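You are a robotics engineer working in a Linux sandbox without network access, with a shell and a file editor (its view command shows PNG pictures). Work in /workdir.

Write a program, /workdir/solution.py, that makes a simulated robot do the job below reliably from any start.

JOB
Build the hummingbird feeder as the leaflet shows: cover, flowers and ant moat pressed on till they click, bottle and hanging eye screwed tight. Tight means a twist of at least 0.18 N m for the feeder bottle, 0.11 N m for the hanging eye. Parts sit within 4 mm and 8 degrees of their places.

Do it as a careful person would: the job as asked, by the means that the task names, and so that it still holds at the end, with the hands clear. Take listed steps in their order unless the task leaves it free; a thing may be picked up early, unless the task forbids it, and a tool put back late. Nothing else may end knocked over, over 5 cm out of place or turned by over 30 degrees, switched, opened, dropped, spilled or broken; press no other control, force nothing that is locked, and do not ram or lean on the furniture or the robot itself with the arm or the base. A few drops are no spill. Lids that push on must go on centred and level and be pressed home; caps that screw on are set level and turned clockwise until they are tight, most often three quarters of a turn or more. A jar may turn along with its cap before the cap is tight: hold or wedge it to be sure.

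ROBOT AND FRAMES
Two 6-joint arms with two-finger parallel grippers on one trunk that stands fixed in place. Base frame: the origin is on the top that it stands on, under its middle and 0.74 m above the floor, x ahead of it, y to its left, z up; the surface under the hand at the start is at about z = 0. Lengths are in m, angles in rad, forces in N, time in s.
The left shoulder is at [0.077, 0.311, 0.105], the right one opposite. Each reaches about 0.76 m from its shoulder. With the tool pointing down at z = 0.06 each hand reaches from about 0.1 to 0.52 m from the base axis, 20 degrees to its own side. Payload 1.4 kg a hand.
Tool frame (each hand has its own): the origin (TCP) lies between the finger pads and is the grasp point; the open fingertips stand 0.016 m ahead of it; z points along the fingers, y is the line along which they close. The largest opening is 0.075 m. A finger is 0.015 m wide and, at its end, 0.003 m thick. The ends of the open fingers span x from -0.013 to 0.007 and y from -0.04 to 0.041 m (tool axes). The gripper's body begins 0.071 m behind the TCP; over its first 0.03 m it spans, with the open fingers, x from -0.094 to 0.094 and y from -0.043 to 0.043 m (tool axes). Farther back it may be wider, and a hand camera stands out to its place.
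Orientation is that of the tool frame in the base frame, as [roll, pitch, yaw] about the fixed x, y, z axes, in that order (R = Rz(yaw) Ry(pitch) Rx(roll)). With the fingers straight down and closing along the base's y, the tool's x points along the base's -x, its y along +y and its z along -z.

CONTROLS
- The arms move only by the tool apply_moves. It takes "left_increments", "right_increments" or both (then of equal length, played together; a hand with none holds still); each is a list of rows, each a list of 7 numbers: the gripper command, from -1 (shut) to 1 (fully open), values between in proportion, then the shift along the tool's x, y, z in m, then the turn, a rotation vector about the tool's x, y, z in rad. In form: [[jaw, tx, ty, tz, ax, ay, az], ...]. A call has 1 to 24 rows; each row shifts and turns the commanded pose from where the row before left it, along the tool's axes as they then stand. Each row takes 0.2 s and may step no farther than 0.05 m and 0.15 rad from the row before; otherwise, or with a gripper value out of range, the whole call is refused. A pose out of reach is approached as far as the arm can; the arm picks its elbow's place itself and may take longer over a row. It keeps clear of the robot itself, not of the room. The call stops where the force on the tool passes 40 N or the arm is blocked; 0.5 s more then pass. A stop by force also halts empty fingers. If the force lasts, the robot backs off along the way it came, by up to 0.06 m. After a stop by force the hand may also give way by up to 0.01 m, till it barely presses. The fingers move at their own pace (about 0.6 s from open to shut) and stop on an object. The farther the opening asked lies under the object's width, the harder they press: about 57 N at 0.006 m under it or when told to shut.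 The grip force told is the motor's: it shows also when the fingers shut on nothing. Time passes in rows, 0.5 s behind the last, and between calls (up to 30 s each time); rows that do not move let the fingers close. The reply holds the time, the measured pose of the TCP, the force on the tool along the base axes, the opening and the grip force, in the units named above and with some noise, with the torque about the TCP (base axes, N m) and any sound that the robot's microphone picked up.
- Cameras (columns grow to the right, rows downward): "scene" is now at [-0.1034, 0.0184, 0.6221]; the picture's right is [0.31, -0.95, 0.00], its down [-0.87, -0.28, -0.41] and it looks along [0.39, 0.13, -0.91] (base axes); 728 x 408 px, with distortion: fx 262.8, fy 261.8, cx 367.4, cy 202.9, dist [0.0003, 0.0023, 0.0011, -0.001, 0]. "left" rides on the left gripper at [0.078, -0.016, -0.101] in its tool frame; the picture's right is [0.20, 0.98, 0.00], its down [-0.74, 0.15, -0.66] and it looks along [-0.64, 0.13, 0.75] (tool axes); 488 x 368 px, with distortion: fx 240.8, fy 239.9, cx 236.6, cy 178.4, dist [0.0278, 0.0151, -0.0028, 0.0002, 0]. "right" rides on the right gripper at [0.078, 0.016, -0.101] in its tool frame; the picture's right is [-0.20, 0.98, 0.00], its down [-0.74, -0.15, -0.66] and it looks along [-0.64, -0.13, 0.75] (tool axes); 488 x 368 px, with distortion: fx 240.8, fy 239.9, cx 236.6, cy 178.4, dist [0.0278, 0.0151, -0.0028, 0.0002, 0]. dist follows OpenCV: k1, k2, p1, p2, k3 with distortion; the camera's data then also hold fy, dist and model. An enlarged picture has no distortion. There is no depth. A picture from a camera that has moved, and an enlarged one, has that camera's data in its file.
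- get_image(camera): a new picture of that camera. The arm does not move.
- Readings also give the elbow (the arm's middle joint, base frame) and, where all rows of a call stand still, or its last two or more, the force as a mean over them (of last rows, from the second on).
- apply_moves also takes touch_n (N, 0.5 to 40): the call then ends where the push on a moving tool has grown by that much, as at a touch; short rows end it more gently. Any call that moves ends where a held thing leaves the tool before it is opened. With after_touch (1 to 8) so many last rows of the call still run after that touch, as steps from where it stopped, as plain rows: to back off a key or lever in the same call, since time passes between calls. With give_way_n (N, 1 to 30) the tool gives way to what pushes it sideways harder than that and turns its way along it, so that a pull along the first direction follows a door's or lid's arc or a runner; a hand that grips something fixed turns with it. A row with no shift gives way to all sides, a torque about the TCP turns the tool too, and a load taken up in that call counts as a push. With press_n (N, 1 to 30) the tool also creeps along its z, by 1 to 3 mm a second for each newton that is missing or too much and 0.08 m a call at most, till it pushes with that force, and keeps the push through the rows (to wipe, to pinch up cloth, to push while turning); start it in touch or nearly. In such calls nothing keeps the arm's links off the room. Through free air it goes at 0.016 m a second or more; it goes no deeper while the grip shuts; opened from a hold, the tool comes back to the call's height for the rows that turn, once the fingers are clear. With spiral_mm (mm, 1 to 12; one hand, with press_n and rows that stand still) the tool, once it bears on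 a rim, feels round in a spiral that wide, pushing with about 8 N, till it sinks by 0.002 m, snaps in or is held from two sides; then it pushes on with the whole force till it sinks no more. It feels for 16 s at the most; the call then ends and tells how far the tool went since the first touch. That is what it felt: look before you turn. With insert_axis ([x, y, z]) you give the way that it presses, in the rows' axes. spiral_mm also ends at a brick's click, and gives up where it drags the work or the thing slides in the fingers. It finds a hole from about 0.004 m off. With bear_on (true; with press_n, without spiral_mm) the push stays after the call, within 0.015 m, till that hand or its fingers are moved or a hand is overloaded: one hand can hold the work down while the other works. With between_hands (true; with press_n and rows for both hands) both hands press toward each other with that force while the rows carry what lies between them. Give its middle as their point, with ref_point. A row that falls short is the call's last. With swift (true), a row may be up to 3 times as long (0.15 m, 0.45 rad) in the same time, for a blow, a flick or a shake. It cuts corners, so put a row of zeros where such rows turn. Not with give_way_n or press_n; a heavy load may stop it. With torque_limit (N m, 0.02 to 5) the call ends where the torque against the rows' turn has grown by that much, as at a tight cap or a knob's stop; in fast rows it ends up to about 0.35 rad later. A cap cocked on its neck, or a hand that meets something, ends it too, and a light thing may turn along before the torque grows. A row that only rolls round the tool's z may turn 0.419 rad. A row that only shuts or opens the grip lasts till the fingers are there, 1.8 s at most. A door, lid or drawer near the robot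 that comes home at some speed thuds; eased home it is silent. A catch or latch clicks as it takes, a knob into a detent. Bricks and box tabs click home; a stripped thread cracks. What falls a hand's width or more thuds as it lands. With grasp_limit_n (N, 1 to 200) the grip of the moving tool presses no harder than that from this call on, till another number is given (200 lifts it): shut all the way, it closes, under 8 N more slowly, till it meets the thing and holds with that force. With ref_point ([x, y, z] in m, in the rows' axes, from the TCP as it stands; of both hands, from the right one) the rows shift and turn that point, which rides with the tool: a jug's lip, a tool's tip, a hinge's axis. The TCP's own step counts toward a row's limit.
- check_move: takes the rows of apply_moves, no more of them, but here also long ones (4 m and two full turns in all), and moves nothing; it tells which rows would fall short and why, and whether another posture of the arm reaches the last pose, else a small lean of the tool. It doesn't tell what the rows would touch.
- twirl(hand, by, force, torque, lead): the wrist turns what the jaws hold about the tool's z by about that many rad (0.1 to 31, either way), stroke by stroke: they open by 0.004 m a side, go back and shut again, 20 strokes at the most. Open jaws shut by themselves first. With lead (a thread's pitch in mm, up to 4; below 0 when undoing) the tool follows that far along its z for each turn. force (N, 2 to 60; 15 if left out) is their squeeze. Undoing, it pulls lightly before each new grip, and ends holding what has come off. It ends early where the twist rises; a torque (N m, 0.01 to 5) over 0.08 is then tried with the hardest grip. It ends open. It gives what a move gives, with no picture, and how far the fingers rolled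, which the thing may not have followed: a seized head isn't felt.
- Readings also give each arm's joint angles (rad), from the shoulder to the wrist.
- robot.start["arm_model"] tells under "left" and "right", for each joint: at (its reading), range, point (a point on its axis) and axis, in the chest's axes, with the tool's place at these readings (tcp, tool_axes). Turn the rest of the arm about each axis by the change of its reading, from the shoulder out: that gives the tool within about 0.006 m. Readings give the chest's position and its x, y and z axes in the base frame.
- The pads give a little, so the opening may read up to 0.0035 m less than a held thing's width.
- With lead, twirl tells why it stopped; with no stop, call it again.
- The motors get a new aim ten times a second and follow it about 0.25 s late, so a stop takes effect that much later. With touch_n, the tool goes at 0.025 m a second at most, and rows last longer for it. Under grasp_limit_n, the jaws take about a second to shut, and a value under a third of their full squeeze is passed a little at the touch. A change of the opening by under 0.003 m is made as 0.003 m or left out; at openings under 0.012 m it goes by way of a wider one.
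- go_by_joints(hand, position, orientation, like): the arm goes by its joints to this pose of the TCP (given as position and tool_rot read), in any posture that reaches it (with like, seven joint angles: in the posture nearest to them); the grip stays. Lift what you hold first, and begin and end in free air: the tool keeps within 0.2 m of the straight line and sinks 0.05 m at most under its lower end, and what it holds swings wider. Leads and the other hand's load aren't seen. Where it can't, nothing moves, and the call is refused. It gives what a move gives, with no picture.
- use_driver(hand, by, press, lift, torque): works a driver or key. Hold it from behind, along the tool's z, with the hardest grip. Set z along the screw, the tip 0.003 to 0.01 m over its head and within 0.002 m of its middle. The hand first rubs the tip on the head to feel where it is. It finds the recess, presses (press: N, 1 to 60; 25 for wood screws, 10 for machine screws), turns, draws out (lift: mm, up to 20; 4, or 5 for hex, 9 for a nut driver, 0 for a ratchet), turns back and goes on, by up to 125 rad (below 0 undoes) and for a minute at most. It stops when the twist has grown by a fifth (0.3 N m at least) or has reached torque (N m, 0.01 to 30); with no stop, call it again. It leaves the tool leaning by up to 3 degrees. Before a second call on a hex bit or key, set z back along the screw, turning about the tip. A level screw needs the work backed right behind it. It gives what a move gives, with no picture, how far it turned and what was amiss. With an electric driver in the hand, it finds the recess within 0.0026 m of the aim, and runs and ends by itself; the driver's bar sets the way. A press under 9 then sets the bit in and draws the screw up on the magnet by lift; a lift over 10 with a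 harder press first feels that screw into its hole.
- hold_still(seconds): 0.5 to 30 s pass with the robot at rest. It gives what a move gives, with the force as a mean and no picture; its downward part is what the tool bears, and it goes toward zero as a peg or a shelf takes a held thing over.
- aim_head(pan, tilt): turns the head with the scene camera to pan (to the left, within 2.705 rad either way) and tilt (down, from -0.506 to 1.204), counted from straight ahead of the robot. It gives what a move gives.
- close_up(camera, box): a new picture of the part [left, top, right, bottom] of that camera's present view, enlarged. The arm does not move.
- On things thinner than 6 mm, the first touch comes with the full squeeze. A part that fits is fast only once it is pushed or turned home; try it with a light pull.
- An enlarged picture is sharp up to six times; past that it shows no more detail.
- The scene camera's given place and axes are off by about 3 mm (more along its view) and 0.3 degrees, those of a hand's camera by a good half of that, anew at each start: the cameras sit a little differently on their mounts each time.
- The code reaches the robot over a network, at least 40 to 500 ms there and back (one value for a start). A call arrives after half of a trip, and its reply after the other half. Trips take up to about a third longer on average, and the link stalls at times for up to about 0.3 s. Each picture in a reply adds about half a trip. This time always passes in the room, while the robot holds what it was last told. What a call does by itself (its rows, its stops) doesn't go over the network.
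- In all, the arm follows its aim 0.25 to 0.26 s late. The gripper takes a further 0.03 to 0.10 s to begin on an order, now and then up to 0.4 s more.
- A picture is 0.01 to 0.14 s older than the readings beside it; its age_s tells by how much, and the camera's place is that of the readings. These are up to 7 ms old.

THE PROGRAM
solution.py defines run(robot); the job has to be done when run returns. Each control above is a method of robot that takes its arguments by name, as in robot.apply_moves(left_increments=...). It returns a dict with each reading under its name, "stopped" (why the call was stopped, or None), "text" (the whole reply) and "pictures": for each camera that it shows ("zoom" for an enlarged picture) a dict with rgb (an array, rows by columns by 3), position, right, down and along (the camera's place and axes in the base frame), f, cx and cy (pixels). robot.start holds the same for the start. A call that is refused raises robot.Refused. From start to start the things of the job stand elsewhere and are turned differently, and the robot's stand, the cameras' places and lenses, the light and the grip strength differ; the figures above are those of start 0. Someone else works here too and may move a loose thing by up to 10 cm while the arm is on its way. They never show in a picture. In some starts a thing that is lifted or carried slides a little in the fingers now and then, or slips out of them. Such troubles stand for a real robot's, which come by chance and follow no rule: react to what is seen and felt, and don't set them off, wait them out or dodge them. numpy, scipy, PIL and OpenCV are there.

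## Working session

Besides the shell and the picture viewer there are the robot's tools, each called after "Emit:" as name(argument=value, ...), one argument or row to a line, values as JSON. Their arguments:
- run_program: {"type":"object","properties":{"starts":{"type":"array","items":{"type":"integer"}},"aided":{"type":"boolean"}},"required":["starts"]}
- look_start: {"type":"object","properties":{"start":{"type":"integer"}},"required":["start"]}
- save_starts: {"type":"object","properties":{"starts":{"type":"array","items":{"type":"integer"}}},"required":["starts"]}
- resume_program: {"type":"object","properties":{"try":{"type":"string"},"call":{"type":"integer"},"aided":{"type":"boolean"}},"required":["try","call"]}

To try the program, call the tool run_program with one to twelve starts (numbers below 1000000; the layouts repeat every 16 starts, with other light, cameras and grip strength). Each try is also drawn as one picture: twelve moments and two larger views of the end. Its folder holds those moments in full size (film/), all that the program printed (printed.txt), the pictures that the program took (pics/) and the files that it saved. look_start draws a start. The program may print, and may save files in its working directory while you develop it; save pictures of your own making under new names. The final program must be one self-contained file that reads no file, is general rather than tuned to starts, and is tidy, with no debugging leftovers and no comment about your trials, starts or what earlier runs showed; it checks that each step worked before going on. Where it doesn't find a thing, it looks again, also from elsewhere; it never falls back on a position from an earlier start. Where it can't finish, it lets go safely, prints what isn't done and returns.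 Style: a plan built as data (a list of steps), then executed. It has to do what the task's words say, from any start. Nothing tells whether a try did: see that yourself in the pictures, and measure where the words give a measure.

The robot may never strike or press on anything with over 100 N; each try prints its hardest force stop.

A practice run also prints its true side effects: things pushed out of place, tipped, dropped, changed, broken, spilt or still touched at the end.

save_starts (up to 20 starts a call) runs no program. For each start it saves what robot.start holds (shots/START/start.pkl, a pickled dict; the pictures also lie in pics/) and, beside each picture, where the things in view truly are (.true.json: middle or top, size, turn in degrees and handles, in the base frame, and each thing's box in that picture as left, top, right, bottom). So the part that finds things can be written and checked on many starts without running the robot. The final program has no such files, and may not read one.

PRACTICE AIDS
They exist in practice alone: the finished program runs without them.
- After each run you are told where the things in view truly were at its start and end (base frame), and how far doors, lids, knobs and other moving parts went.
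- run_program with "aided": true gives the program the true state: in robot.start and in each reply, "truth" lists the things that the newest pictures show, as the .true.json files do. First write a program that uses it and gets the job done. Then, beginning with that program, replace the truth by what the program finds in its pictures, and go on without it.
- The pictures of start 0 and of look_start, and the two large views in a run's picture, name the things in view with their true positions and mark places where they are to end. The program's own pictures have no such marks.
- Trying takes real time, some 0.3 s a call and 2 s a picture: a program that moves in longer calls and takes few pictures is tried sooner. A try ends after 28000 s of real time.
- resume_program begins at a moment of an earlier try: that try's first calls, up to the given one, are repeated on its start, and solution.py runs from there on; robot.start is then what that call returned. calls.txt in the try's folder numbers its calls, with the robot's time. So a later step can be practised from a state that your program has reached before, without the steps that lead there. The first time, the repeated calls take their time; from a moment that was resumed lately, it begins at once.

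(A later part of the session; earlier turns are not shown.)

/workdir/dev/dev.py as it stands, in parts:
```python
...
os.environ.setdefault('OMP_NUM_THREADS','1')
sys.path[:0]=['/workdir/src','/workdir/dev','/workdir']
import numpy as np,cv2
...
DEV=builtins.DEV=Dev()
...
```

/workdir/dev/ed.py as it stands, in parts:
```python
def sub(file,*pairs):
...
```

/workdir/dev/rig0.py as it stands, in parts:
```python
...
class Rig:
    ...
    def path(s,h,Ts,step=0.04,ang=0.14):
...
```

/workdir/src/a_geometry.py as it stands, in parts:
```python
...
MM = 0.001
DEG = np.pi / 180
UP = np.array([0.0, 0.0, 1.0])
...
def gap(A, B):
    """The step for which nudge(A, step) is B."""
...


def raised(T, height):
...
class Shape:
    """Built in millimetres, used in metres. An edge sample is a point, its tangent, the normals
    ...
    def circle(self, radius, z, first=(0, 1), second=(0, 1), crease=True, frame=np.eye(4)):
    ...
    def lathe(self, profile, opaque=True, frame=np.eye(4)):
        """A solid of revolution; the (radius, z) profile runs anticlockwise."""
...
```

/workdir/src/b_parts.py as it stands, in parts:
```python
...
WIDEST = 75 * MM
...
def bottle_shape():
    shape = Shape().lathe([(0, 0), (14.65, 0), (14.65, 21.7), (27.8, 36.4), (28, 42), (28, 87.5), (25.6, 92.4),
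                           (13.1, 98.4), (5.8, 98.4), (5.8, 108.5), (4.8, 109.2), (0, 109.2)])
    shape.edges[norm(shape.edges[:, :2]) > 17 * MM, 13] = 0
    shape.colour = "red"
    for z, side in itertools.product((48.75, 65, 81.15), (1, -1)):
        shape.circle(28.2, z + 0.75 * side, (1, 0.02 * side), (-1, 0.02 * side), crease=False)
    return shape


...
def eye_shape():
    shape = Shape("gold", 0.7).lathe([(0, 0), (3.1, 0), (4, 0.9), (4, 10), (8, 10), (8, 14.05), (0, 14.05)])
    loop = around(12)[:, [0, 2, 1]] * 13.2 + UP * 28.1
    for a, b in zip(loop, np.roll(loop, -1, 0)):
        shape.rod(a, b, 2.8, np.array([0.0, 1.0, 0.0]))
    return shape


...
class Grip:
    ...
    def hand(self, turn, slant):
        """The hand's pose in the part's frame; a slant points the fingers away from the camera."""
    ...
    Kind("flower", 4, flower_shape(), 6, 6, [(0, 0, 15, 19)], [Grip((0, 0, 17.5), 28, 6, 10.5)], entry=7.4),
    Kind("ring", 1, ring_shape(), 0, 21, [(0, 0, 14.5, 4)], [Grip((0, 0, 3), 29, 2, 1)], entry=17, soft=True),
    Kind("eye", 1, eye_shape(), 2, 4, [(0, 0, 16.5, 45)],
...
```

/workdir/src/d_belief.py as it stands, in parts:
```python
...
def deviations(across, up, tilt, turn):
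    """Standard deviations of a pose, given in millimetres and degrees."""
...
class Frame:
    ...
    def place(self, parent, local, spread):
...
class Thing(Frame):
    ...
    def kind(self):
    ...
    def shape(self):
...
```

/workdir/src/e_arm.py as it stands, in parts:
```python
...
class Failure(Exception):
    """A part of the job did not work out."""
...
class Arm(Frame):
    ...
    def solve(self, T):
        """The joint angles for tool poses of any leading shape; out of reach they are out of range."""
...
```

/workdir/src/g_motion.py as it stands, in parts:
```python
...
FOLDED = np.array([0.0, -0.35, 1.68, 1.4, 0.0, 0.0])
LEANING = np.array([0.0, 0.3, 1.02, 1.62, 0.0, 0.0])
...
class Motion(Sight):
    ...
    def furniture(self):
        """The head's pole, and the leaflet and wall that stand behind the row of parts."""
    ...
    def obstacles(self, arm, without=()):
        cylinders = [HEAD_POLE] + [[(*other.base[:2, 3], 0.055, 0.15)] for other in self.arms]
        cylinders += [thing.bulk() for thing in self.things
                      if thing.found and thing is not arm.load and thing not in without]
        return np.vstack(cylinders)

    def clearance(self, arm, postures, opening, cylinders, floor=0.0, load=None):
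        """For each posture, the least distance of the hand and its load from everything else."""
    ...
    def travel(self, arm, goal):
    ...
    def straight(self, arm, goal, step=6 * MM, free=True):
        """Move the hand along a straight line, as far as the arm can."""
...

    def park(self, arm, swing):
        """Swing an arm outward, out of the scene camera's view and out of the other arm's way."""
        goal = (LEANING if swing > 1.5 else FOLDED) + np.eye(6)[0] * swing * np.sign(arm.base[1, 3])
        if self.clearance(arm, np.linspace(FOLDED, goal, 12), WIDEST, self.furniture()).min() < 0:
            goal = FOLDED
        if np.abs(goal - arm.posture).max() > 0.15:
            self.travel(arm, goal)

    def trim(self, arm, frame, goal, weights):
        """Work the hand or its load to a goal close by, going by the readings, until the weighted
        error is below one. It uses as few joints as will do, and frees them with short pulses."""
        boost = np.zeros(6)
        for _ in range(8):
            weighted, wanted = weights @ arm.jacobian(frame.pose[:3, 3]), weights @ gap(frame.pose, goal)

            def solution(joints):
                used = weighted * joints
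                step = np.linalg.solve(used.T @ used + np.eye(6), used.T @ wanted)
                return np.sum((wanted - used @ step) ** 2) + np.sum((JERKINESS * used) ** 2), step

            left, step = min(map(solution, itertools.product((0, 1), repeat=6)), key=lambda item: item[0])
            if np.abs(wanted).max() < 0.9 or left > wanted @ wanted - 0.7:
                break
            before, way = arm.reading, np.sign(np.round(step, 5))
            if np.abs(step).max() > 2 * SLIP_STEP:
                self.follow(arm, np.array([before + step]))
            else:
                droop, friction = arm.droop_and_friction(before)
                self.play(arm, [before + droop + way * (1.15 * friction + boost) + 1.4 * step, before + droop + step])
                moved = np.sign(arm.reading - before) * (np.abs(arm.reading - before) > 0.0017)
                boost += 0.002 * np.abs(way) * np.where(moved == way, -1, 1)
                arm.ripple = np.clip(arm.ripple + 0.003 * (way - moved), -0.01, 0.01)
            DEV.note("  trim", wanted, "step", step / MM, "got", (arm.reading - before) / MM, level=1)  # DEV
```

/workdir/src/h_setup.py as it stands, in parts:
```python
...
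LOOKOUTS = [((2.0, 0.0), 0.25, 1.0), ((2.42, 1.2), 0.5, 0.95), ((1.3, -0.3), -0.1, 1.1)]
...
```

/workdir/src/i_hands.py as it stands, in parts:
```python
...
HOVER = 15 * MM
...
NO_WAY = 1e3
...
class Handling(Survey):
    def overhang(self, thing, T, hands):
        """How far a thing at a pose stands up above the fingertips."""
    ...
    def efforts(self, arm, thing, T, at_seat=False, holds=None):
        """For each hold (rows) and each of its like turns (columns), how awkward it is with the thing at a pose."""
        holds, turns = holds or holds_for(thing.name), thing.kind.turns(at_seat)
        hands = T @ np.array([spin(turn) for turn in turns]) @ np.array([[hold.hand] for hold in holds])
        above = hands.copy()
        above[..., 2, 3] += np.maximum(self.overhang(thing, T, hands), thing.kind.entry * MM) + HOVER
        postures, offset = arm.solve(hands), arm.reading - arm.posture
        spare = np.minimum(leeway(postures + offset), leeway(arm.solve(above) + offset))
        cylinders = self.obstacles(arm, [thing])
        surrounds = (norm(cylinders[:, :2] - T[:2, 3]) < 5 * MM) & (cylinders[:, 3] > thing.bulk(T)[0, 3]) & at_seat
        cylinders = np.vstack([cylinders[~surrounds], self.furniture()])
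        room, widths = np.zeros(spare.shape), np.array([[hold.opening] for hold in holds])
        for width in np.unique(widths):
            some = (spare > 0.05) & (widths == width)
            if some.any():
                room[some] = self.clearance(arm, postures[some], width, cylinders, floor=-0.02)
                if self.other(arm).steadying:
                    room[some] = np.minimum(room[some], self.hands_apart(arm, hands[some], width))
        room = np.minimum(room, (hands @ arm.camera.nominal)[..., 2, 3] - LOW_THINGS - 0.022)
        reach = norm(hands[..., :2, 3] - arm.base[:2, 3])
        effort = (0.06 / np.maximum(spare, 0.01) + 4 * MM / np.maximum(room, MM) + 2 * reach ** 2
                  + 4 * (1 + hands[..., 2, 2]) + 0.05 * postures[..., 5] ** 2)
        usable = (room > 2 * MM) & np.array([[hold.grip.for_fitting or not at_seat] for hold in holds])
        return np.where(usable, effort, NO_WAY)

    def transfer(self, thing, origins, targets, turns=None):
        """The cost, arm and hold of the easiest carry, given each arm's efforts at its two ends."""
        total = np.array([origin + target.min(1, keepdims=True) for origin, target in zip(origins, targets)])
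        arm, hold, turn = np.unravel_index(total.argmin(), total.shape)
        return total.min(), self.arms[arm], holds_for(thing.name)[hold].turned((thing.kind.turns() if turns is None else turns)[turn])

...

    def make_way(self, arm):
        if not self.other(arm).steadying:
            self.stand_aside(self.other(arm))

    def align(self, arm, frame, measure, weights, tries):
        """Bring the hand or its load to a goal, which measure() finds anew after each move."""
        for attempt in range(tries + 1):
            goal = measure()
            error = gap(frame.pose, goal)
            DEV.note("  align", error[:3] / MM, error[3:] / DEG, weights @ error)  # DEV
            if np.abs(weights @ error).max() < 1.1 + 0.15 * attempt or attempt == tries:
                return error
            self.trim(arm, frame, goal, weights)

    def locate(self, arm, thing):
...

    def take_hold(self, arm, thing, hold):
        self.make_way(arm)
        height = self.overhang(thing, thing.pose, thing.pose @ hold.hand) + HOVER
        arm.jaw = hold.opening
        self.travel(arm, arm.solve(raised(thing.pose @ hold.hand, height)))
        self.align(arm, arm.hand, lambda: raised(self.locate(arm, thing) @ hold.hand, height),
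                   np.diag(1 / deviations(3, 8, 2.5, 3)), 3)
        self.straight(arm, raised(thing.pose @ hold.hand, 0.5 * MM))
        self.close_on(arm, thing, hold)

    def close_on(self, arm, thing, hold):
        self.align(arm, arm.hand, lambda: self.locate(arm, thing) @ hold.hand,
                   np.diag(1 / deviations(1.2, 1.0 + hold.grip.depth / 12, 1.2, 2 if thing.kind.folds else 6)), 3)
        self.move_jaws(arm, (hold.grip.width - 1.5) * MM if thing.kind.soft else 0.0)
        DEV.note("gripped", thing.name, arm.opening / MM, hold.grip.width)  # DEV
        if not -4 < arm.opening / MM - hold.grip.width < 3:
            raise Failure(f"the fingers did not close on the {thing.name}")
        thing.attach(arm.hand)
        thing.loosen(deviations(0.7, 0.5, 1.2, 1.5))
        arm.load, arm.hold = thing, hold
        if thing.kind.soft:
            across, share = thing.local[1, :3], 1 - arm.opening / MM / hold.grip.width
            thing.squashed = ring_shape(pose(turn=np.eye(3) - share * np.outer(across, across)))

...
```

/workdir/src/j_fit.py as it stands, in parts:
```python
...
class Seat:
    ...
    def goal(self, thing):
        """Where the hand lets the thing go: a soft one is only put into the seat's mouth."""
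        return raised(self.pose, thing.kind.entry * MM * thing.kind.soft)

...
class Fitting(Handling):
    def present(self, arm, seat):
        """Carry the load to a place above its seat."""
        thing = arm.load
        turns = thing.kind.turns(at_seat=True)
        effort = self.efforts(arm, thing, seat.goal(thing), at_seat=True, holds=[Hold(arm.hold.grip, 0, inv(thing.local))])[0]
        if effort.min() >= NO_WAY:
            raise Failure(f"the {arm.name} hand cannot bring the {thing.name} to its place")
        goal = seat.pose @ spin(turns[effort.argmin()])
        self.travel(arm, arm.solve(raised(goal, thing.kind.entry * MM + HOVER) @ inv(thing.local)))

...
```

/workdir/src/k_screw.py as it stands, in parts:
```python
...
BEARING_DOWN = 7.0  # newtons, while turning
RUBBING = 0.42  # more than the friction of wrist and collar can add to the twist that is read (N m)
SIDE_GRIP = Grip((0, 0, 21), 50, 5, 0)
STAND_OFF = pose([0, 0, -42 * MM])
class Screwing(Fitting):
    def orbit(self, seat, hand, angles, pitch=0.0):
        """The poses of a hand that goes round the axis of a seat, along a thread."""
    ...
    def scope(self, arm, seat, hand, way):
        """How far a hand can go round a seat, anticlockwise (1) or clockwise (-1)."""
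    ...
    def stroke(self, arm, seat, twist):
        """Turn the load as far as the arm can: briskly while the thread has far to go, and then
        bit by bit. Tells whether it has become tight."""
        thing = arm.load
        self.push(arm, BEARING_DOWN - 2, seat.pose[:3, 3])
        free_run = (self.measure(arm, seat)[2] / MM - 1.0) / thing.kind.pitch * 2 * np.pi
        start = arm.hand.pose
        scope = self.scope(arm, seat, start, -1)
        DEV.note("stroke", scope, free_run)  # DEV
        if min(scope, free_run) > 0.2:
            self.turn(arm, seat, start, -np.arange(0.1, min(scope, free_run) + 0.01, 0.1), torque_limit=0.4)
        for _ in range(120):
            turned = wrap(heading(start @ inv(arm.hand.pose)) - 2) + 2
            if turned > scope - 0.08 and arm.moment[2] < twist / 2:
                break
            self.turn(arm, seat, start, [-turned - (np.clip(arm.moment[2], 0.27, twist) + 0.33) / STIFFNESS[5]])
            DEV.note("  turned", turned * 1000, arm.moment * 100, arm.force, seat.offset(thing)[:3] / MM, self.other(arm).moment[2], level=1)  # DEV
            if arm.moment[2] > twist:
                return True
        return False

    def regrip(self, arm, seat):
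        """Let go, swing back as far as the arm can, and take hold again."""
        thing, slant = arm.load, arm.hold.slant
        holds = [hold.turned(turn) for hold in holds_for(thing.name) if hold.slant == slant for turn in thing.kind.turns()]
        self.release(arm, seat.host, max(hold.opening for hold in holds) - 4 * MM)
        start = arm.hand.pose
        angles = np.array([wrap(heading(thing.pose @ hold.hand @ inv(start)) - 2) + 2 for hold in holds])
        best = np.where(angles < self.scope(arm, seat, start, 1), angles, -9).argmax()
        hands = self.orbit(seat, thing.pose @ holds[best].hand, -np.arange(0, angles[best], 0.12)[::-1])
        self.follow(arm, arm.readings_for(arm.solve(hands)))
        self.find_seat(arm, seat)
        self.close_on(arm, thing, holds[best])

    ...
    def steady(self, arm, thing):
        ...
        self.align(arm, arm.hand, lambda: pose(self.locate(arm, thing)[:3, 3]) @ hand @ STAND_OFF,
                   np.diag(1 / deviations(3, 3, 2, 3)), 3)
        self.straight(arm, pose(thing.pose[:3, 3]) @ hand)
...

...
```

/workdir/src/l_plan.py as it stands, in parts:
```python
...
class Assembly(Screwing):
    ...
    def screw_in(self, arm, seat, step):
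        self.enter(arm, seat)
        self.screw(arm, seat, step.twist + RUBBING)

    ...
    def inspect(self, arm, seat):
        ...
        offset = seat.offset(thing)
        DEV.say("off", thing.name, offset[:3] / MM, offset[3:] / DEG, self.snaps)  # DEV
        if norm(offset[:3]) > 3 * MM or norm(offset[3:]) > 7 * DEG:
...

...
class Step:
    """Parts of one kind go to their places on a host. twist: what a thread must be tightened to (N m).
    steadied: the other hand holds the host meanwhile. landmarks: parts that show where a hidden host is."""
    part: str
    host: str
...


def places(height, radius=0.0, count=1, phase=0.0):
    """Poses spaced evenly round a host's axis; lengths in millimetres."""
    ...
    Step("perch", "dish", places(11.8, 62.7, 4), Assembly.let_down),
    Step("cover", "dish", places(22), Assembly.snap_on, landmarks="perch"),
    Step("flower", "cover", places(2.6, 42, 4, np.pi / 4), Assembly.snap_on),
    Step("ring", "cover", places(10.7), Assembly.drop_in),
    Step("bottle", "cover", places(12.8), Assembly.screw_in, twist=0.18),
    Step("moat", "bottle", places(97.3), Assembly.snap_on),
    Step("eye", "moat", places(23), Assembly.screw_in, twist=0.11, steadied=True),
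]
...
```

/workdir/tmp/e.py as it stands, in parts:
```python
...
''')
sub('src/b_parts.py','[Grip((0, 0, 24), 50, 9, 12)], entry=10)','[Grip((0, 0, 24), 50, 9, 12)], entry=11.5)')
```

View /workdir/tmp/a.png

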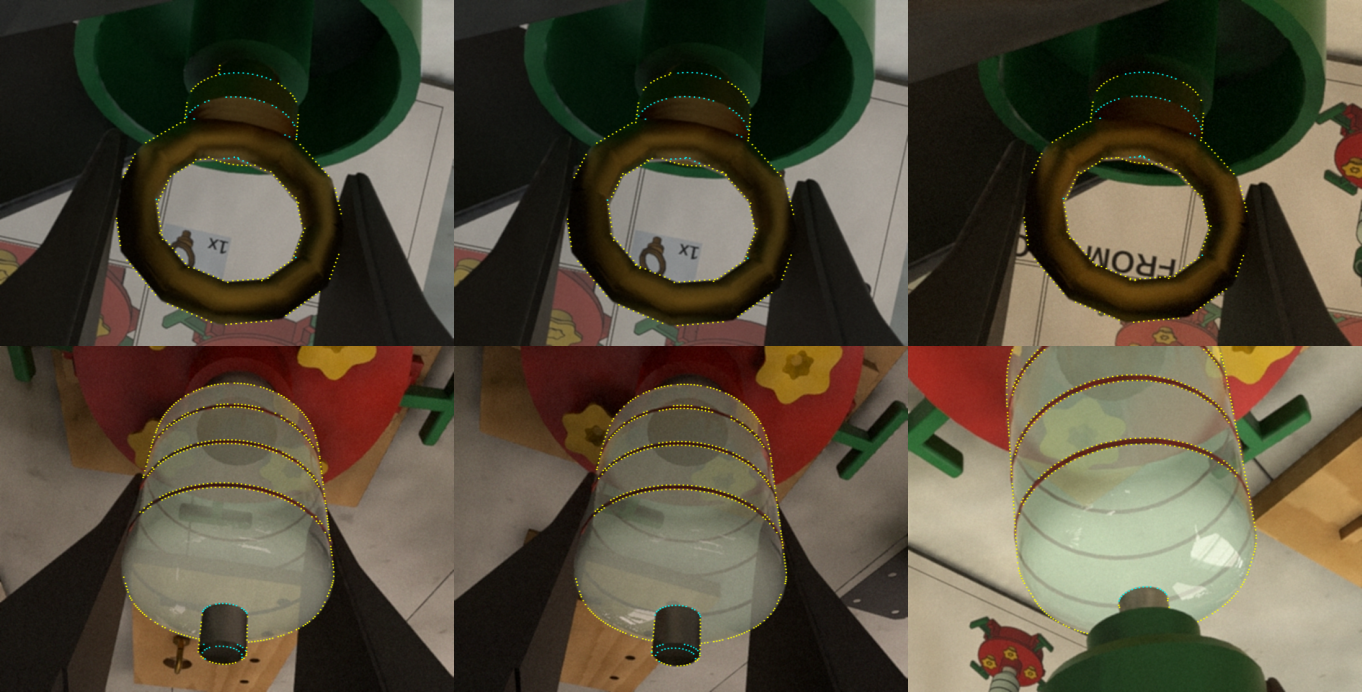

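```bash
cd /workdir && cat > tmp/e1.py <<'EOF'
import sys;sys.path.insert(0,'/workdir/dev')
from ed import sub
sub('src/b_parts.py','* 13.2 + UP * 28.1','* 13.07 + UP * 27.95',
('    shape = Shape().lathe([(0, 0), (14.65','    shape.edges[norm'),'''    shape = Shape().lathe([(0, 0), (14.7, 0), (14.2, 21.7), (27.65, 36.7), (27.95, 42), (27.95, 87.5), (25.8, 92.4),
                           (13.25, 98.4), (5.75, 98.4), (5.75, 108.5), (4.75, 109.2), (0, 109.2)])
''','(48.75, 65, 81.15)','(49, 65, 81)','shape.circle(28.2,','shape.circle(28.1,')
sub('src/g_motion.py','[(*other.base[:2, 3], 0.055, 0.15)] for other in self.arms]','[(*arm.base[:2, 3], 0.055, 0.15), (*self.other(arm).base[:2, 3], 0.07, 0.35)]]',
('    def park','    def trim'),'''    def park(self, arm, swing):
        """Swing an arm outward, out of the scene camera's view and out of the other arm's way."""
        for swing in np.linspace(swing, 0, 8):
            goal = (LEANING if swing > 1.5 else FOLDED) + np.eye(6)[0] * swing * np.sign(arm.base[1, 3])
            if self.clearance(arm, np.linspace(FOLDED, goal, 12), WIDEST, self.furniture()).min() > 0:
                break
        if np.abs(goal - arm.posture).max() > 0.15:
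            self.travel(arm, goal)

''')
sub('src/i_hands.py',('    def make_way','    def align'),'''    def make_way(self, arm, place):
        """Take the other arm away from a place where this one is going."""
        other = self.other(arm)
        if not other.steadying:
            self.park(other, 1.4 if other.name == "right" and place[1] < -0.05 else LOOKOUTS[0][0][self.arms.index(other)])

''',('    def take_hold','    def close_on'),'''    def take_hold(self, arm, thing, hold):
        self.make_way(arm, thing.centre)
        height = self.overhang(thing, thing.pose, thing.pose @ hold.hand) + HOVER
        arm.jaw = hold.opening
        self.travel(arm, arm.solve(raised(thing.pose @ hold.hand, height)))
        for across in (2.2, 1.0, 1.0):
            self.align(arm, arm.hand, lambda: raised(self.locate(arm, thing) @ hold.hand, height),
                       np.diag(1 / deviations(across, 8, 2.5, 3)), 3)
            self.straight(arm, raised(thing.pose @ hold.hand, 0.5 * MM))
            if gap(thing.pose @ hold.hand, arm.hand.pose)[2] < 5 * MM:
                return self.close_on(arm, thing, hold)
            self.straight(arm, raised(arm.hand.pose, HOVER))
        raise Failure(f"the fingers do not get down around the {thing.name}")

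''',('        effort = (0.06','    def transfer'),'''        effort = (0.06 / np.maximum(spare, 0.01) + 4 * MM / np.maximum(room, MM) - room.clip(max=0) / MM
                  + 2 * reach ** 2 + 4 * (1 + hands[..., 2, 2]) + 0.05 * postures[..., 5] ** 2)
        firm = np.array([[hold.grip.for_fitting or not at_seat] for hold in holds])
        return effort + NO_WAY * (2 * (spare <= 0.05) + ~(firm & (room > 2 * MM)))

''')
sub('src/j_fit.py','if effort.min() >= NO_WAY:','if effort.min() > NO_WAY + 10:','raised(self.pose, thing.kind.entry * MM * thing.kind.soft)','raised(self.pose, (thing.kind.entry + 4) * MM * thing.kind.soft)')
sub('src/k_screw.py','''        best = np.where(angles < self.scope(arm, seat, start, 1), angles, -9).argmax()
        hands = self.orbit(seat, thing.pose @ holds[best].hand, -np.arange(0, angles[best], 0.12)[::-1])
''','''        best = np.where(angles < self.scope(arm, seat, start, 1) + 0.03, angles, -9).argmax()
        hands = self.orbit(seat, thing.pose @ holds[best].hand, np.linspace(-angles[best], 0, int(abs(angles[best]) / 0.12) + 2))
''')
sub('src/l_plan.py','step.twist + RUBBING','step.twist','twist=0.18','twist=0.45','twist=0.11','twist=0.53','places(2.6, 42','places(2.6, 42','places(22)','places(22.4, phase=3 * DEG)','places(97.3)','places(98.4)','places(12.8)','places(13)','places(10.7)','places(10.2)',
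'''twist: what a thread must be tightened to (N m).
    steadied: the other hand holds the host meanwhile. landmarks: parts that show where a hidden host is.''','''twist: the reading (N m) at which a thread is
    tight; it includes the friction of the wrist and of a rubbing collar. steadied: the other hand
    holds the host meanwhile. landmarks: parts that show where a hidden host is.''')
sub('src/b_parts.py','entry=17, soft','entry=17.5, soft')
sub('src/k_screw.py',('RUBBING = ','SIDE_GRIP = '),'','(np.clip(arm.moment[2], 0.27, twist) + 0.33)','(np.clip(arm.moment[2], 0.2, twist - 0.1) + 0.45)')
EOF
python3 tmp/e1.py
cat > dev/build.py <<'EOF'
import glob,re,sys
parts=[]
for f in sorted(glob.glob('/workdir/src/?_*.py')):
    parts.append('\n'.join(l for l in open(f).read().split('\n') if not l.rstrip().endswith(('# BUILD','# DEV'))).strip('\n'))
s='\n\n\n'.join(parts)+'\n'
open(sys.argv[1] if len(sys.argv)>1 else '/workdir/solution.py','w').write(s);compile(s,'solution.py','exec');assert 'DEV' not in s.replace('deviations','');print(s.count('\n'),'lines')
EOF
python3 dev/build.py tmp/built.py
cat > solution.py <<'EOF'
import sys;sys.path.insert(0,'/workdir/dev')
from dev import *
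import l_plan,cProfile
DEV.maxfails=4
def run(robot):
    p=cProfile.Profile(time.process_time);p.enable()
    try: l_plan.run(robot)
    finally: p.disable();p.dump_stats('prof');print('cpu',time.process_time(),time.time()-DEV.t0)
EOF
sed -i 's/DEV.say("off"/DEV.note("off"/' src/l_plan.py
(sleep 400; for i in 1 2 3; do top -b -n 2 -d 20 | awk '/^top/{n++} n==2' | head -18; sleep 200; done) > tmp/top.txt 2>&1 &
```

```text
2000 lines
```

Emit:
run_program(
  starts=[6,7,8,10,11,25],
)

```text
start 6: the program crashed; ended at 1036 s after 726 calls; force stops 0; side effects: none; picture: runs/031_start6/film.png
truly, at the start (base frame, m): float valve middle [0.152, 0.062, 0.009], turned -68.0 degrees; perch middle [0.34, -0.036, 0.005], turned -156.0 degrees; perch middle [0.326, -0.109, 0.005], turned -178.0 degrees; perch middle [0.388, -0.189, 0.005], turned -153.0 degrees; perch middle [0.357, -0.267, 0.005], turned 156.0 degrees; sealing ring middle [0.322, 0.374, 0.023], turned -60.0 degrees; feeder cover middle [0.18, -0.143, 0.014], turned -108.0 degrees; flower port middle [0.186, 0.46, 0.016], turned -60.0 degrees; flower port middle [0.241, 0.365, 0.016], turned -60.0 degrees; flower port middle [0.268, 0.317, 0.016], turned -60.0 degrees; feeder bottle middle [0.264, 0.474, 0.059], turned -60.0 degrees; ant moat middle [0.275, -0.319, 0.017], turned -122.0 degrees; hanging eye middle [0.292, 0.426, 0.026], turned -60.0 degrees; leaflet middle [0.534, 0.157, 0.133], turned -87.0 degrees; feeder dish middle [0.288, 0.15, 0.02], turned -90.0 degrees; parts board middle [0.262, 0.417, 0.011], turned -60.0 degrees
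truly, at the end (base frame, m): perch middle [0.367, 0.15, 0.023], turned 0.0 degrees; perch middle [0.288, 0.229, 0.023], turned 90.0 degrees; perch middle [0.288, 0.071, 0.023], turned -90.0 degrees; perch middle [0.209, 0.15, 0.023], turned -180.0 degrees; sealing ring middle [0.325, 0.371, 0.022], turned -45.0 degrees; feeder cover middle [0.288, 0.15, 0.042], turned -87.0 degrees; flower port middle [0.316, 0.181, 0.04], turned -162.0 degrees; flower port middle [0.26, 0.119, 0.04], turned -102.0 degrees; flower port middle [0.319, 0.122, 0.04], turned -72.0 degrees; flower port middle [0.256, 0.178, 0.04], turned -72.0 degrees; feeder bottle middle [0.267, 0.478, 0.059], turned -58.0 degrees; ant moat middle [0.275, -0.319, 0.017], turned -122.0 degrees; hanging eye middle [0.295, 0.431, 0.026], turned -58.0 degrees; parts board middle [0.266, 0.422, 0.011], turned -58.0 degrees; feeder dish middle [0.288, 0.15, 0.02], turned -90.0 degrees
FAILURE the left arm was stopped on its way
FAILURE the ring has slipped from the fingers
FAILURE no ring can be found
FAILURE no ring can be found
cpu 167.769132891 1258.2028622627258
too many failures

start 7: the program crashed; ended at 206 s after 129 calls; force stops 0; side effects: none; picture: runs/031_start7/film.png
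truly, at the start (base frame, m): float valve middle [0.084, 0.066, 0.009], turned -103.0 degrees; perch middle [0.357, -0.022, 0.005], turned -173.0 degrees; perch middle [0.222, 0.009, 0.005], turned 172.0 degrees; perch middle [0.352, -0.131, 0.005], turned 163.0 degrees; perch middle [0.472, -0.145, 0.005], turned -166.0 degrees; sealing ring middle [0.291, 0.348, 0.023], turned -105.0 degrees; feeder cover middle [0.195, -0.13, 0.014], turned -101.0 degrees; flower port middle [0.255, 0.504, 0.016], turned -105.0 degrees; flower port middle [0.241, 0.451, 0.016], turned -105.0 degrees; flower port middle [0.227, 0.398, 0.016], turned -105.0 degrees; flower port middle [0.212, 0.345, 0.016], turned -105.0 degrees; feeder bottle middle [0.32, 0.458, 0.059], turned -105.0 degrees; ant moat middle [0.218, -0.27, 0.017], turned -85.0 degrees; hanging eye middle [0.306, 0.405, 0.026], turned -105.0 degrees; parts board middle [0.279, 0.42, 0.011], turned -105.0 degrees; feeder dish middle [0.288, 0.15, 0.02], turned -90.0 degrees
truly, at the end (base frame, m): float valve middle [0.084, 0.066, 0.009], turned -103.0 degrees; perch middle [0.357, -0.022, 0.005], turned -173.0 degrees; perch middle [0.222, 0.009, 0.005], turned 172.0 degrees; perch middle [0.352, -0.131, 0.005], turned 163.0 degrees; perch middle [0.472, -0.145, 0.005], turned -166.0 degrees; feeder cover middle [0.195, -0.13, 0.014], turned -101.0 degrees; flower port middle [0.241, 0.451, 0.016], turned -105.0 degrees; flower port middle [0.227, 0.398, 0.016], turned -105.0 degrees; flower port middle [0.212, 0.345, 0.016], turned -105.0 degrees; ant moat middle [0.218, -0.27, 0.017], turned -85.0 degrees; feeder dish middle [0.288, 0.15, 0.02], turned -90.0 degrees; parts board middle [0.279, 0.42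, 0.011], turned -105.0 degrees
FAILURE the left arm was stopped on its way
FAILURE the left arm was stopped on its way
FAILURE the left arm was stopped on its way
FAILURE the left arm was stopped on its way
cpu 48.280414671 242.14557671546936
too many failures

start 8: the program ran to its end; ended at 1871 s after 1101 calls; force stops 0; side effects: none; picture: runs/031_start8/film.png
truly, at the start (base frame, m): float valve middle [0.221, -0.026, 0.009], turned -87.0 degrees; perch middle [0.321, 0.001, 0.005], turned -140.0 degrees; perch middle [0.393, -0.029, 0.005], turned -171.0 degrees; perch middle [0.381, -0.122, 0.005], turned 178.0 degrees; perch middle [0.444, -0.252, 0.005], turned 158.0 degrees; sealing ring middle [0.389, 0.385, 0.023], turned -80.0 degrees; feeder cover middle [0.236, -0.153, 0.014], turned -104.0 degrees; flower port middle [0.292, 0.512, 0.016], turned -80.0 degrees; flower port middle [0.301, 0.458, 0.016], turned -80.0 degrees; flower port middle [0.31, 0.403, 0.016], turned -80.0 degrees; flower port middle [0.319, 0.349, 0.016], turned -80.0 degrees; feeder bottle middle [0.37, 0.497, 0.059], turned -80.0 degrees; ant moat middle [0.248, -0.283, 0.017], turned -92.0 degrees; hanging eye middle [0.379, 0.443, 0.026], turned -80.0 degrees; parts board middle [0.348, 0.446, 0.011], turned -80.0 degrees; feeder dish middle [0.288, 0.15, 0.02], turned -90.0 degrees
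truly, at the end (base frame, m): perch middle [0.367, 0.15, 0.023], turned 0.0 degrees; perch middle [0.288, 0.072, 0.023], turned -90.0 degrees; perch middle [0.21, 0.151, 0.023], turned 180.0 degrees; perch middle [0.288, 0.229, 0.023], turned 90.0 degrees; feeder cover middle [0.288, 0.15, 0.042], turned -88.0 degrees; flower port middle [0.319, 0.122, 0.04], turned 107.0 degrees; flower port middle [0.26, 0.12, 0.04], turned 17.0 degrees; flower port middle [0.258, 0.179, 0.04], turned -73.0 degrees; flower port middle [0.317, 0.181, 0.04], turned -44.0 degrees; feeder bottle middle [0.288, 0.15, 0.097], turned 84.0 degrees; ant moat middle [0.288, 0.15, 0.157], turned -73.0 degrees; hanging eye middle [0.288, 0.15, 0.186], turned 141.0 degrees
FAILURE the moat is not where it was
The feeder is built.
cpu 218.721639243 3192.1505148410797

start 10: the program crashed; ended at 815 s after 565 calls; force stops 0; side effects: none; picture: runs/031_start10/film.png
truly, at the start (base frame, m): float valve middle [0.09, 0.072, 0.009], turned -121.0 degrees; perch middle [0.263, -0.009, 0.005], turned 148.0 degrees; perch middle [0.421, -0.113, 0.005], turned 177.0 degrees; perch middle [0.343, -0.19, 0.005], turned -166.0 degrees; perch middle [0.455, -0.205, 0.005], turned -173.0 degrees; sealing ring middle [0.406, 0.317, 0.023], turned -95.0 degrees; feeder cover middle [0.176, -0.136, 0.014], turned -98.0 degrees; flower port middle [0.343, 0.465, 0.016], turned -95.0 degrees; flower port middle [0.338, 0.41, 0.016], turned -95.0 degrees; flower port middle [0.334, 0.356, 0.016], turned -95.0 degrees; flower port middle [0.329, 0.301, 0.016], turned -95.0 degrees; feeder bottle middle [0.415, 0.431, 0.059], turned -95.0 degrees; ant moat middle [0.266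, -0.278, 0.017], turned -90.0 degrees; hanging eye middle [0.411, 0.377, 0.026], turned -95.0 degrees; parts board middle [0.382, 0.387, 0.011], turned -95.0 degrees; feeder dish middle [0.288, 0.15, 0.02], turned -90.0 degrees
truly, at the end (base frame, m): perch middle [0.287, 0.229, 0.023], turned 90.0 degrees; perch middle [0.209, 0.15, 0.023], turned -180.0 degrees; perch middle [0.287, 0.071, 0.023], turned -90.0 degrees; perch middle [0.366, 0.15, 0.023], turned 0.0 degrees; sealing ring middle [0.332, 0.144, 0.046], turned 75.0 degrees; feeder cover middle [0.288, 0.15, 0.042], turned -87.0 degrees; flower port middle [0.256, 0.178, 0.04], turned 108.0 degrees; flower port middle [0.259, 0.119, 0.04], turned -162.0 degrees; flower port middle [0.319, 0.122, 0.04], turned -72.0 degrees; flower port middle [0.316, 0.181, 0.04], turned 18.0 degrees; feeder bottle middle [0.417, 0.434, 0.059], turned -95.0 degrees; ant moat middle [0.266, -0.278, 0.017], turned -90.0 degrees; hanging eye middle [0.412, 0.379, 0.026], turned -95.0 degrees; feeder dish middle [0.288, 0.15, 0.02], turned -90.0 degrees; parts board middle [0.383, 0.39, 0.011], turned -95.0 degrees; leaflet middle [0.582, 0.142, 0.133], turned -89.0 degrees
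FAILURE the valve is not where it was
FAILURE the left arm was stopped on its way
FAILURE the left arm was stopped on its way
FAILURE the ring has slipped from the fingers
cpu 148.527817997 1012.6801910400391
too many failures

start 11: the program crashed; ended at 903 s after 782 calls; force stops 0; side effects: none; picture: runs/031_start11/film.png
truly, at the start (base frame, m): float valve middle [0.201, -0.005, 0.009], turned -90.0 degrees; perch middle [0.371, -0.029, 0.005], turned 168.0 degrees; perch middle [0.3, 0.008, 0.005], turned 146.0 degrees; perch middle [0.393, -0.127, 0.005], turned 163.0 degrees; perch middle [0.382, -0.262, 0.005], turned -144.0 degrees; sealing ring middle [0.287, 0.353, 0.023], turned -71.0 degrees; feeder cover middle [0.163, -0.125, 0.014], turned -94.0 degrees; flower port middle [0.188, 0.411, 0.016], turned -71.0 degrees; flower port middle [0.206, 0.359, 0.016], turned -71.0 degrees; flower port middle [0.224, 0.307, 0.016], turned -71.0 degrees; feeder bottle middle [0.25, 0.461, 0.059], turned -71.0 degrees; ant moat middle [0.222, -0.272, 0.017], turned -79.0 degrees; hanging eye middle [0.268, 0.409, 0.026], turned -71.0 degrees; parts board middle [0.237, 0.406, 0.011], turned -71.0 degrees; leaflet middle [0.501, 0.268, 0.133], turned -81.0 degrees; feeder dish middle [0.238, 0.15, 0.02], turned -90.0 degrees
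truly, at the end (base frame, m): float valve middle [0.237, 0.15, 0.019], turned -43.0 degrees; perch middle [0.316, 0.15, 0.023], turned 0.0 degrees; perch middle [0.237, 0.229, 0.023], turned 90.0 degrees; perch middle [0.159, 0.15, 0.023], turned -180.0 degrees; perch middle [0.237, 0.071, 0.023], turned -90.0 degrees; sealing ring middle [0.288, 0.348, 0.022], turned -55.0 degrees; feeder cover middle [0.238, 0.15, 0.042], turned -87.0 degrees; flower port middle [0.269, 0.122, 0.04], turned 108.0 degrees; flower port middle [0.21, 0.119, 0.04], turned 18.0 degrees; flower port middle [0.206, 0.178, 0.04], turned -72.0 degrees; flower port middle [0.266, 0.181, 0.04], turned -102.0 degrees; feeder bottle middle [0.251, 0.464, 0.059], turned -70.0 degrees; ant moat middle [0.222, -0.272, 0.017], turned -79.0 degrees; hanging eye middle [0.271, 0.413, 0.026], turned -70.0 degrees; parts board middle [0.24, 0.409, 0.011], turned -70.0 degrees; feeder dish middle [0.238, 0.15, 0.02], turned -90.0 degrees
FAILURE the ring has slipped from the fingers
FAILURE no ring can be found
FAILURE no ring can be found
FAILURE no ring can be found
cpu 189.754600631 1168.114129781723
too many failures

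start 25: the program crashed; ended at 1488 s after 913 calls; force stops 0; side effects: none; picture: runs/031_start25/film.png
truly, at the start (base frame, m): float valve middle [0.234, -0.001, 0.009], turned -82.0 degrees; perch middle [0.308, -0.017, 0.005], turned -170.0 degrees; perch middle [0.431, -0.052, 0.005], turned 146.0 degrees; perch middle [0.438, -0.166, 0.005], turned 163.0 degrees; perch middle [0.433, -0.276, 0.005], turned 154.0 degrees; sealing ring middle [0.4, 0.386, 0.023], turned -56.0 degrees; feeder cover middle [0.231, -0.156, 0.014], turned -82.0 degrees; flower port middle [0.258, 0.462, 0.016], turned -56.0 degrees; flower port middle [0.289, 0.417, 0.016], turned -56.0 degrees; flower port middle [0.32, 0.371, 0.016], turned -56.0 degrees; flower port middle [0.35, 0.325, 0.016], turned -56.0 degrees; feeder bottle middle [0.336, 0.481, 0.059], turned -56.0 degrees; ant moat middle [0.249, -0.281, 0.017], turned -70.0 degrees; hanging eye middle [0.367, 0.435, 0.026], turned -56.0 degrees; parts board middle [0.337, 0.425, 0.011], turned -56.0 degrees; feeder dish middle [0.288, 0.15, 0.02], turned -90.0 degrees
truly, at the end (base frame, m): perch middle [0.367, 0.15, 0.023], turned 0.0 degrees; perch middle [0.288, 0.229, 0.023], turned 90.0 degrees; perch middle [0.209, 0.15, 0.023], turned 180.0 degrees; perch middle [0.288, 0.071, 0.023], turned -90.0 degrees; feeder cover middle [0.288, 0.15, 0.042], turned -89.0 degrees; flower port middle [0.318, 0.121, 0.04], turned 105.0 degrees; flower port middle [0.259, 0.12, 0.04], turned 76.0 degrees; flower port middle [0.318, 0.18, 0.04], turned 16.0 degrees; flower port middle [0.258, 0.18, 0.04], turned -74.0 degrees; feeder bottle middle [0.288, 0.15, 0.097], turned 83.0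 degrees; ant moat middle [0.288, 0.151, 0.158], turned 32.0 degrees; hanging eye middle [0.366, 0.435, 0.026], turned -56.0 degrees; parts board middle [0.337, 0.425, 0.011], turned -56.0 degrees; feeder dish middle [0.288, 0.15, 0.02], turned -90.0 degrees
FAILURE the moat has slipped from the fingers
FAILURE no moat can be found
FAILURE no moat can be found
FAILURE no moat can be found
cpu 205.950172014 1977.260508775711
too many failures
```

```bash
cd /workdir; sed -n '3,4p;8,12p' tmp/top.txt | cut -c1-90; grep -H '!!' runs/031_start*/log.txt | grep -v 'heard: snap' | sed 's/runs.031_//; s/.log.txt//; s/left hand out of reach, approached as far as the arm can//' | cut -c1-230; grep -B5 -m1 'FAILURE' runs/031_start7/log.txt | cut -c1-150;  grep -B5 -m1 'FAILURE' runs/031_start6/log.txt | cut -c1-150
```

```text
%Cpu(s): 23.5 us,  6.1 sy,  0.0 ni, 70.2 id,  0.0 wa,  0.0 hi,  0.1 si,  0.1 st 
MiB Mem :   3984.7 total,   2460.6 free,   1009.0 used,    756.4 buff/cache     
 5566 agent     20   0  560108 173276  62256 S  17.7   4.2   1:15.26 python3.13
 5584 agent     20   0  557108 170096  62236 S  10.7   4.2   1:04.64 python3.13
 5578 agent     20   0  599296 212272  62164 R   9.4   5.2   1:10.14 python3.13
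 5602 agent     20   0  575652 188448  62044 S   9.2   4.6   1:01.80 python3.13
 5590 agent     20   0  554624 167140  61816 S   9.1   4.1   1:04.39 python3.13
start10: 145  224.9 !! apply_moves None : row 6 (row 6: the arm would meet the robot's body; short by 0.006 m and 0.0 rad)
start10: 154  234.8 !! apply_moves None : row 6 (row 6: the arm would meet the robot's body; short by 0.003 m and 0.0 rad)
start6: 452  730.8 !! apply_moves None : row 19 (row 19: the arm can't take that pose from this posture; short by 0.019 m and 0.07 rad)
start7: 101  181.9 !! apply_moves None : row 9 (row 9: the arm would meet the robot's body; short by 0.004 m and 0.017 rad)
start7: 113  195.0 !! apply_moves None : row 4 (row 4: the arm would meet the robot's body; short by 0.005 m and 0.0 rad)
start7: 120  201.5 !! apply_moves None : row 1 (row 1: the arm would meet the robot's body; short by 0.005 m and 0.017 rad)
start7: 126  205.8 !! apply_moves None : row 1 (row 1: the arm would meet the robot's body; short by 0.005 m and 0.017 rad)
  99  179.1 .  trim [-0.4 1.3 -0.1 0.1 -0.1 0.6] step [0.0 -11.9 14.8 0.0 -3.3 -30.4] got [-3.4 -6.1 13.5 -0.4 -3.6 -31.7]
 100  179.1 .look left valve sup 0.86 650 sur 1 d [-0.1 0.1 -0.2] [-0.2 0.2 -0.2] at [81.2 67.1 0.1] 0.09
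 100  179.1   align [0.8 0.2 0.9] [-0.3 -0.1 0.4] [0.4 0.1 0.1 -0.1 -0.0 0.1]
 101  181.9 !! apply_moves None left hand out of reach, approached as far as the arm can: row 9 (row 9: the arm would meet the robot's body; short by 
 101  181.9 ..  at left [82.8 68.7 23.1] F [-1.5 -0.1 2.0] M [6.0 5.0 -6.0] w 44.00 strain [0.3 1.0 0.4 -0.8 -0.2 -0.4]
 101  181.9 FAILURE the left arm was stopped on its way
 451  724.4 CHECKPOINT flower2 call 451
 451  724.4 CARRY flower 1.86 left 0.00 False
 451  724.4 ..route 4.20 0.00 12
 452  730.8 !! apply_moves None left hand out of reach, approached as far as the arm can: row 19 (row 19: the arm can't take that pose from this postu
 452  730.8 ..  at left [238.4 316.4 524.1] F [0.8 0.0 -2.0] M [2.0 9.0 5.0] w 43.70 strain [94.8 46.0 95.0 4.8 -20.9 -97.8]
 452  730.8 FAILURE the left arm was stopped on its way
```

```bash
cd /workdir && for s in 6 11 10; do echo == $s; awk '/CARRY ring/{f=1} f; /FAILURE the ring/{exit}' runs/031_start$s/log.txt | grep -v -E 'follow|trim|route' | tail -13 | cut -c1-135; done
```

```text
== 6
 551  883.6 .look left ring sup 0.88 363 sur 0 d [-0.0 -0.1 -0.2] [0.1 -0.8 0.8] at [322.9 369.6 20.6] 0.22
 551  883.6   align [-0.4 0.5 0.6] [0.0 -0.4 -0.7] [-0.3 0.4 0.6 0.0 -0.3 -0.1]
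 552  885.6 ..  at left [321.5 369.0 38.4] F [1.1 -0.2 4.0] M [0.0 7.0 3.0] w 25.90 strain [0.9 0.3 0.9 -1.1 0.5 -0.2]
 552  885.6 gripped ring 25.90 29
 553  889.0 ..  at left [321.5 369.0 69.9] F [-0.5 -0.8 -1.5] M [0.0 -1.0 1.0] w 28.80 strain [0.6 -0.7 -0.7 0.8 0.3 0.0]
 554  889.0 .look left ring sup 0.05 363 sur 0 d [-0.5 -0.3 -0.4] [-0.8 0.4 -0.8] at [1.0 1.4 17.8] 0.19
 555  889.0 .look left ring sup 0.13 340 sur 0 d [-1.4 -8.5 -11.2] [9.5 17.0 7.4] at [1.0 1.4 17.8] 0.19
 556  889.0 .look left ring sup 0.83 304 sur 50 d [-0.7 -20.3 21.1] [10.4 57.0 -25.0] at [2.3 0.3 46.3] 23.09
 557  896.2 ..  at left [281.3 164.9 111.9] F [0.1 -0.2 0.3] M [7.0 -1.0 1.0] w 28.80 strain [-0.6 0.6 0.6 -0.6 0.8 -0.9]
 558  896.2 .look left ring sup 0.02 364 sur 0 d [0.3 -0.1 0.1] [0.2 0.3 -0.1] at [2.3 0.3 46.3] 0.27
 559  896.2 .look left ring sup 0.03 350 sur 0 d [3.5 7.7 1.8] [6.0 0.7 -4.6] at [2.3 0.3 46.3] 0.27
 560  896.2 .look left ring sup 0.18 343 sur 0 d [2.1 -14.9 2.4] [5.2 -2.0 -4.0] at [2.3 0.3 46.3] 0.27
 560  896.2 FAILURE the ring has slipped from the fingers
== 11
 527  739.5 .look left ring sup 0.83 358 sur 2 d [-0.0 0.4 0.1] [-0.1 -0.6 0.7] at [288.6 355.4 20.9] 0.36
 527  739.5   align [0.8 0.6 0.6] [-0.1 -0.1 -0.7] [0.7 0.5 0.5 -0.0 -0.1 -0.1]
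 528  741.4 ..  at left [285.4 355.3 38.3] F [-0.6 -0.8 3.6] M [0.0 5.0 0.0] w 25.70 strain [0.9 0.7 0.5 -0.9 0.5 -0.2]
 528  741.4 gripped ring 25.70 29
 529  744.7 ..  at left [284.9 355.2 70.4] F [-0.2 0.1 -1.1] M [4.0 -7.0 1.0] w 28.70 strain [0.4 -0.4 -0.8 0.7 0.3 -0.2]
 530  744.7 .look left ring sup 0.04 350 sur 0 d [-0.5 -1.0 -0.8] [-0.6 2.5 -1.7] at [-0.5 2.4 17.6] 0.46
 531  744.7 .look left ring sup 0.13 331 sur 0 d [-2.6 -10.2 -7.3] [9.3 14.8 2.0] at [-0.5 2.4 17.6] 0.46
 532  744.7 .look left ring sup 0.86 315 sur 54 d [-1.5 -21.0 20.4] [28.4 -39.7 47.7] at [1.7 0.3 46.3] 26.11
 533  750.9 ..  at left [237.4 175.7 109.2] F [1.1 0.6 0.7] M [9.0 -2.0 0.0] w 28.70 strain [-0.5 -0.8 0.4 -0.6 0.9 -0.5]
 534  750.9 .look left ring sup 0.02 364 sur 0 d [-0.0 -0.2 0.1] [0.3 -0.1 0.0] at [1.7 0.3 46.3] 0.45
 535  750.9 .look left ring sup 0.10 323 sur 0 d [3.7 -10.5 -5.0] [5.7 0.7 4.5] at [1.7 0.3 46.3] 0.45
 536  750.9 .look left ring sup 0.53 126 sur 0 d [-25.3 -1.8 -27.8] [40.4 -4.5 23.6] at [1.7 0.3 46.3] 0.45
 536  750.9 FAILURE the ring has slipped from the fingers
== 10
 552  793.5 .look left ring sup 0.66 348 sur 71 d [-0.5 -2.2 -0.5] [-0.1 -26.1 29.5] at [2.7 0.1 18.5] 4.40
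 553  799.6 ..  at left [292.1 152.7 88.5] F [2.6 -0.7 1.0] M [-2.0 5.0 -1.0] w 27.20 strain [-0.6 -0.7 0.5 -0.4 -0.4 -0.7]
 554  799.6 .look left ring sup 0.04 341 sur 0 d [-0.3 -0.3 0.0] [-0.1 -0.2 0.2] at [2.7 0.1 18.5] 0.28
 555  799.6 .look left ring sup 0.34 267 sur 0 d [-10.5 11.2 19.2] [19.1 -3.5 -16.9] at [2.7 0.1 18.5] 0.28
 556  799.6 .look left ring sup 0.89 256 sur 66 d [-9.9 10.3 45.7] [15.2 -9.9 -15.8] at [-35.8 -2.1 45.0] 24.07
 557  799.6 .look left cover sup 0.87 772 sur 0 d [-0.3 -0.1 -0.3] [0.0 -0.0 -0.0] at [-0.1 0.2 22.0] 0.02
 557  799.6   offset [35.7 -21.2 8.8] [-14.8 18.9 0.0]
 558  809.0 ..  at left [252.3 147.3 90.7] F [1.2 -0.6 1.3] M [-3.0 7.0 -6.0] w 27.20 strain [-9.5 1.3 0.2 4.7 -6.1 -6.0]
 559  811.2 ..  at left [242.6 146.0 91.0] F [0.6 0.7 0.8] M [-6.0 3.0 -3.0] w 27.20 strain [-0.8 0.6 0.3 0.7 -1.0 -0.6]
 560  811.2 .look left ring sup 0.05 323 sur 0 d [0.2 1.0 -0.4] [-0.6 -0.0 -0.3] at [-35.8 -2.1 45.0] 0.33
 561  811.2 .look left ring sup 0.23 192 sur 0 d [-12.2 5.5 -5.1] [-9.6 -1.4 -2.9] at [-35.8 -2.1 45.0] 0.33
 562  811.2 .look left ring sup 0.35 92 sur 0 d [7.3 26.2 1.2] [24.4 -3.2 7.7] at [-35.8 -2.1 45.0] 0.33
 562  811.2 FAILURE the ring has slipped from the fingers
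```

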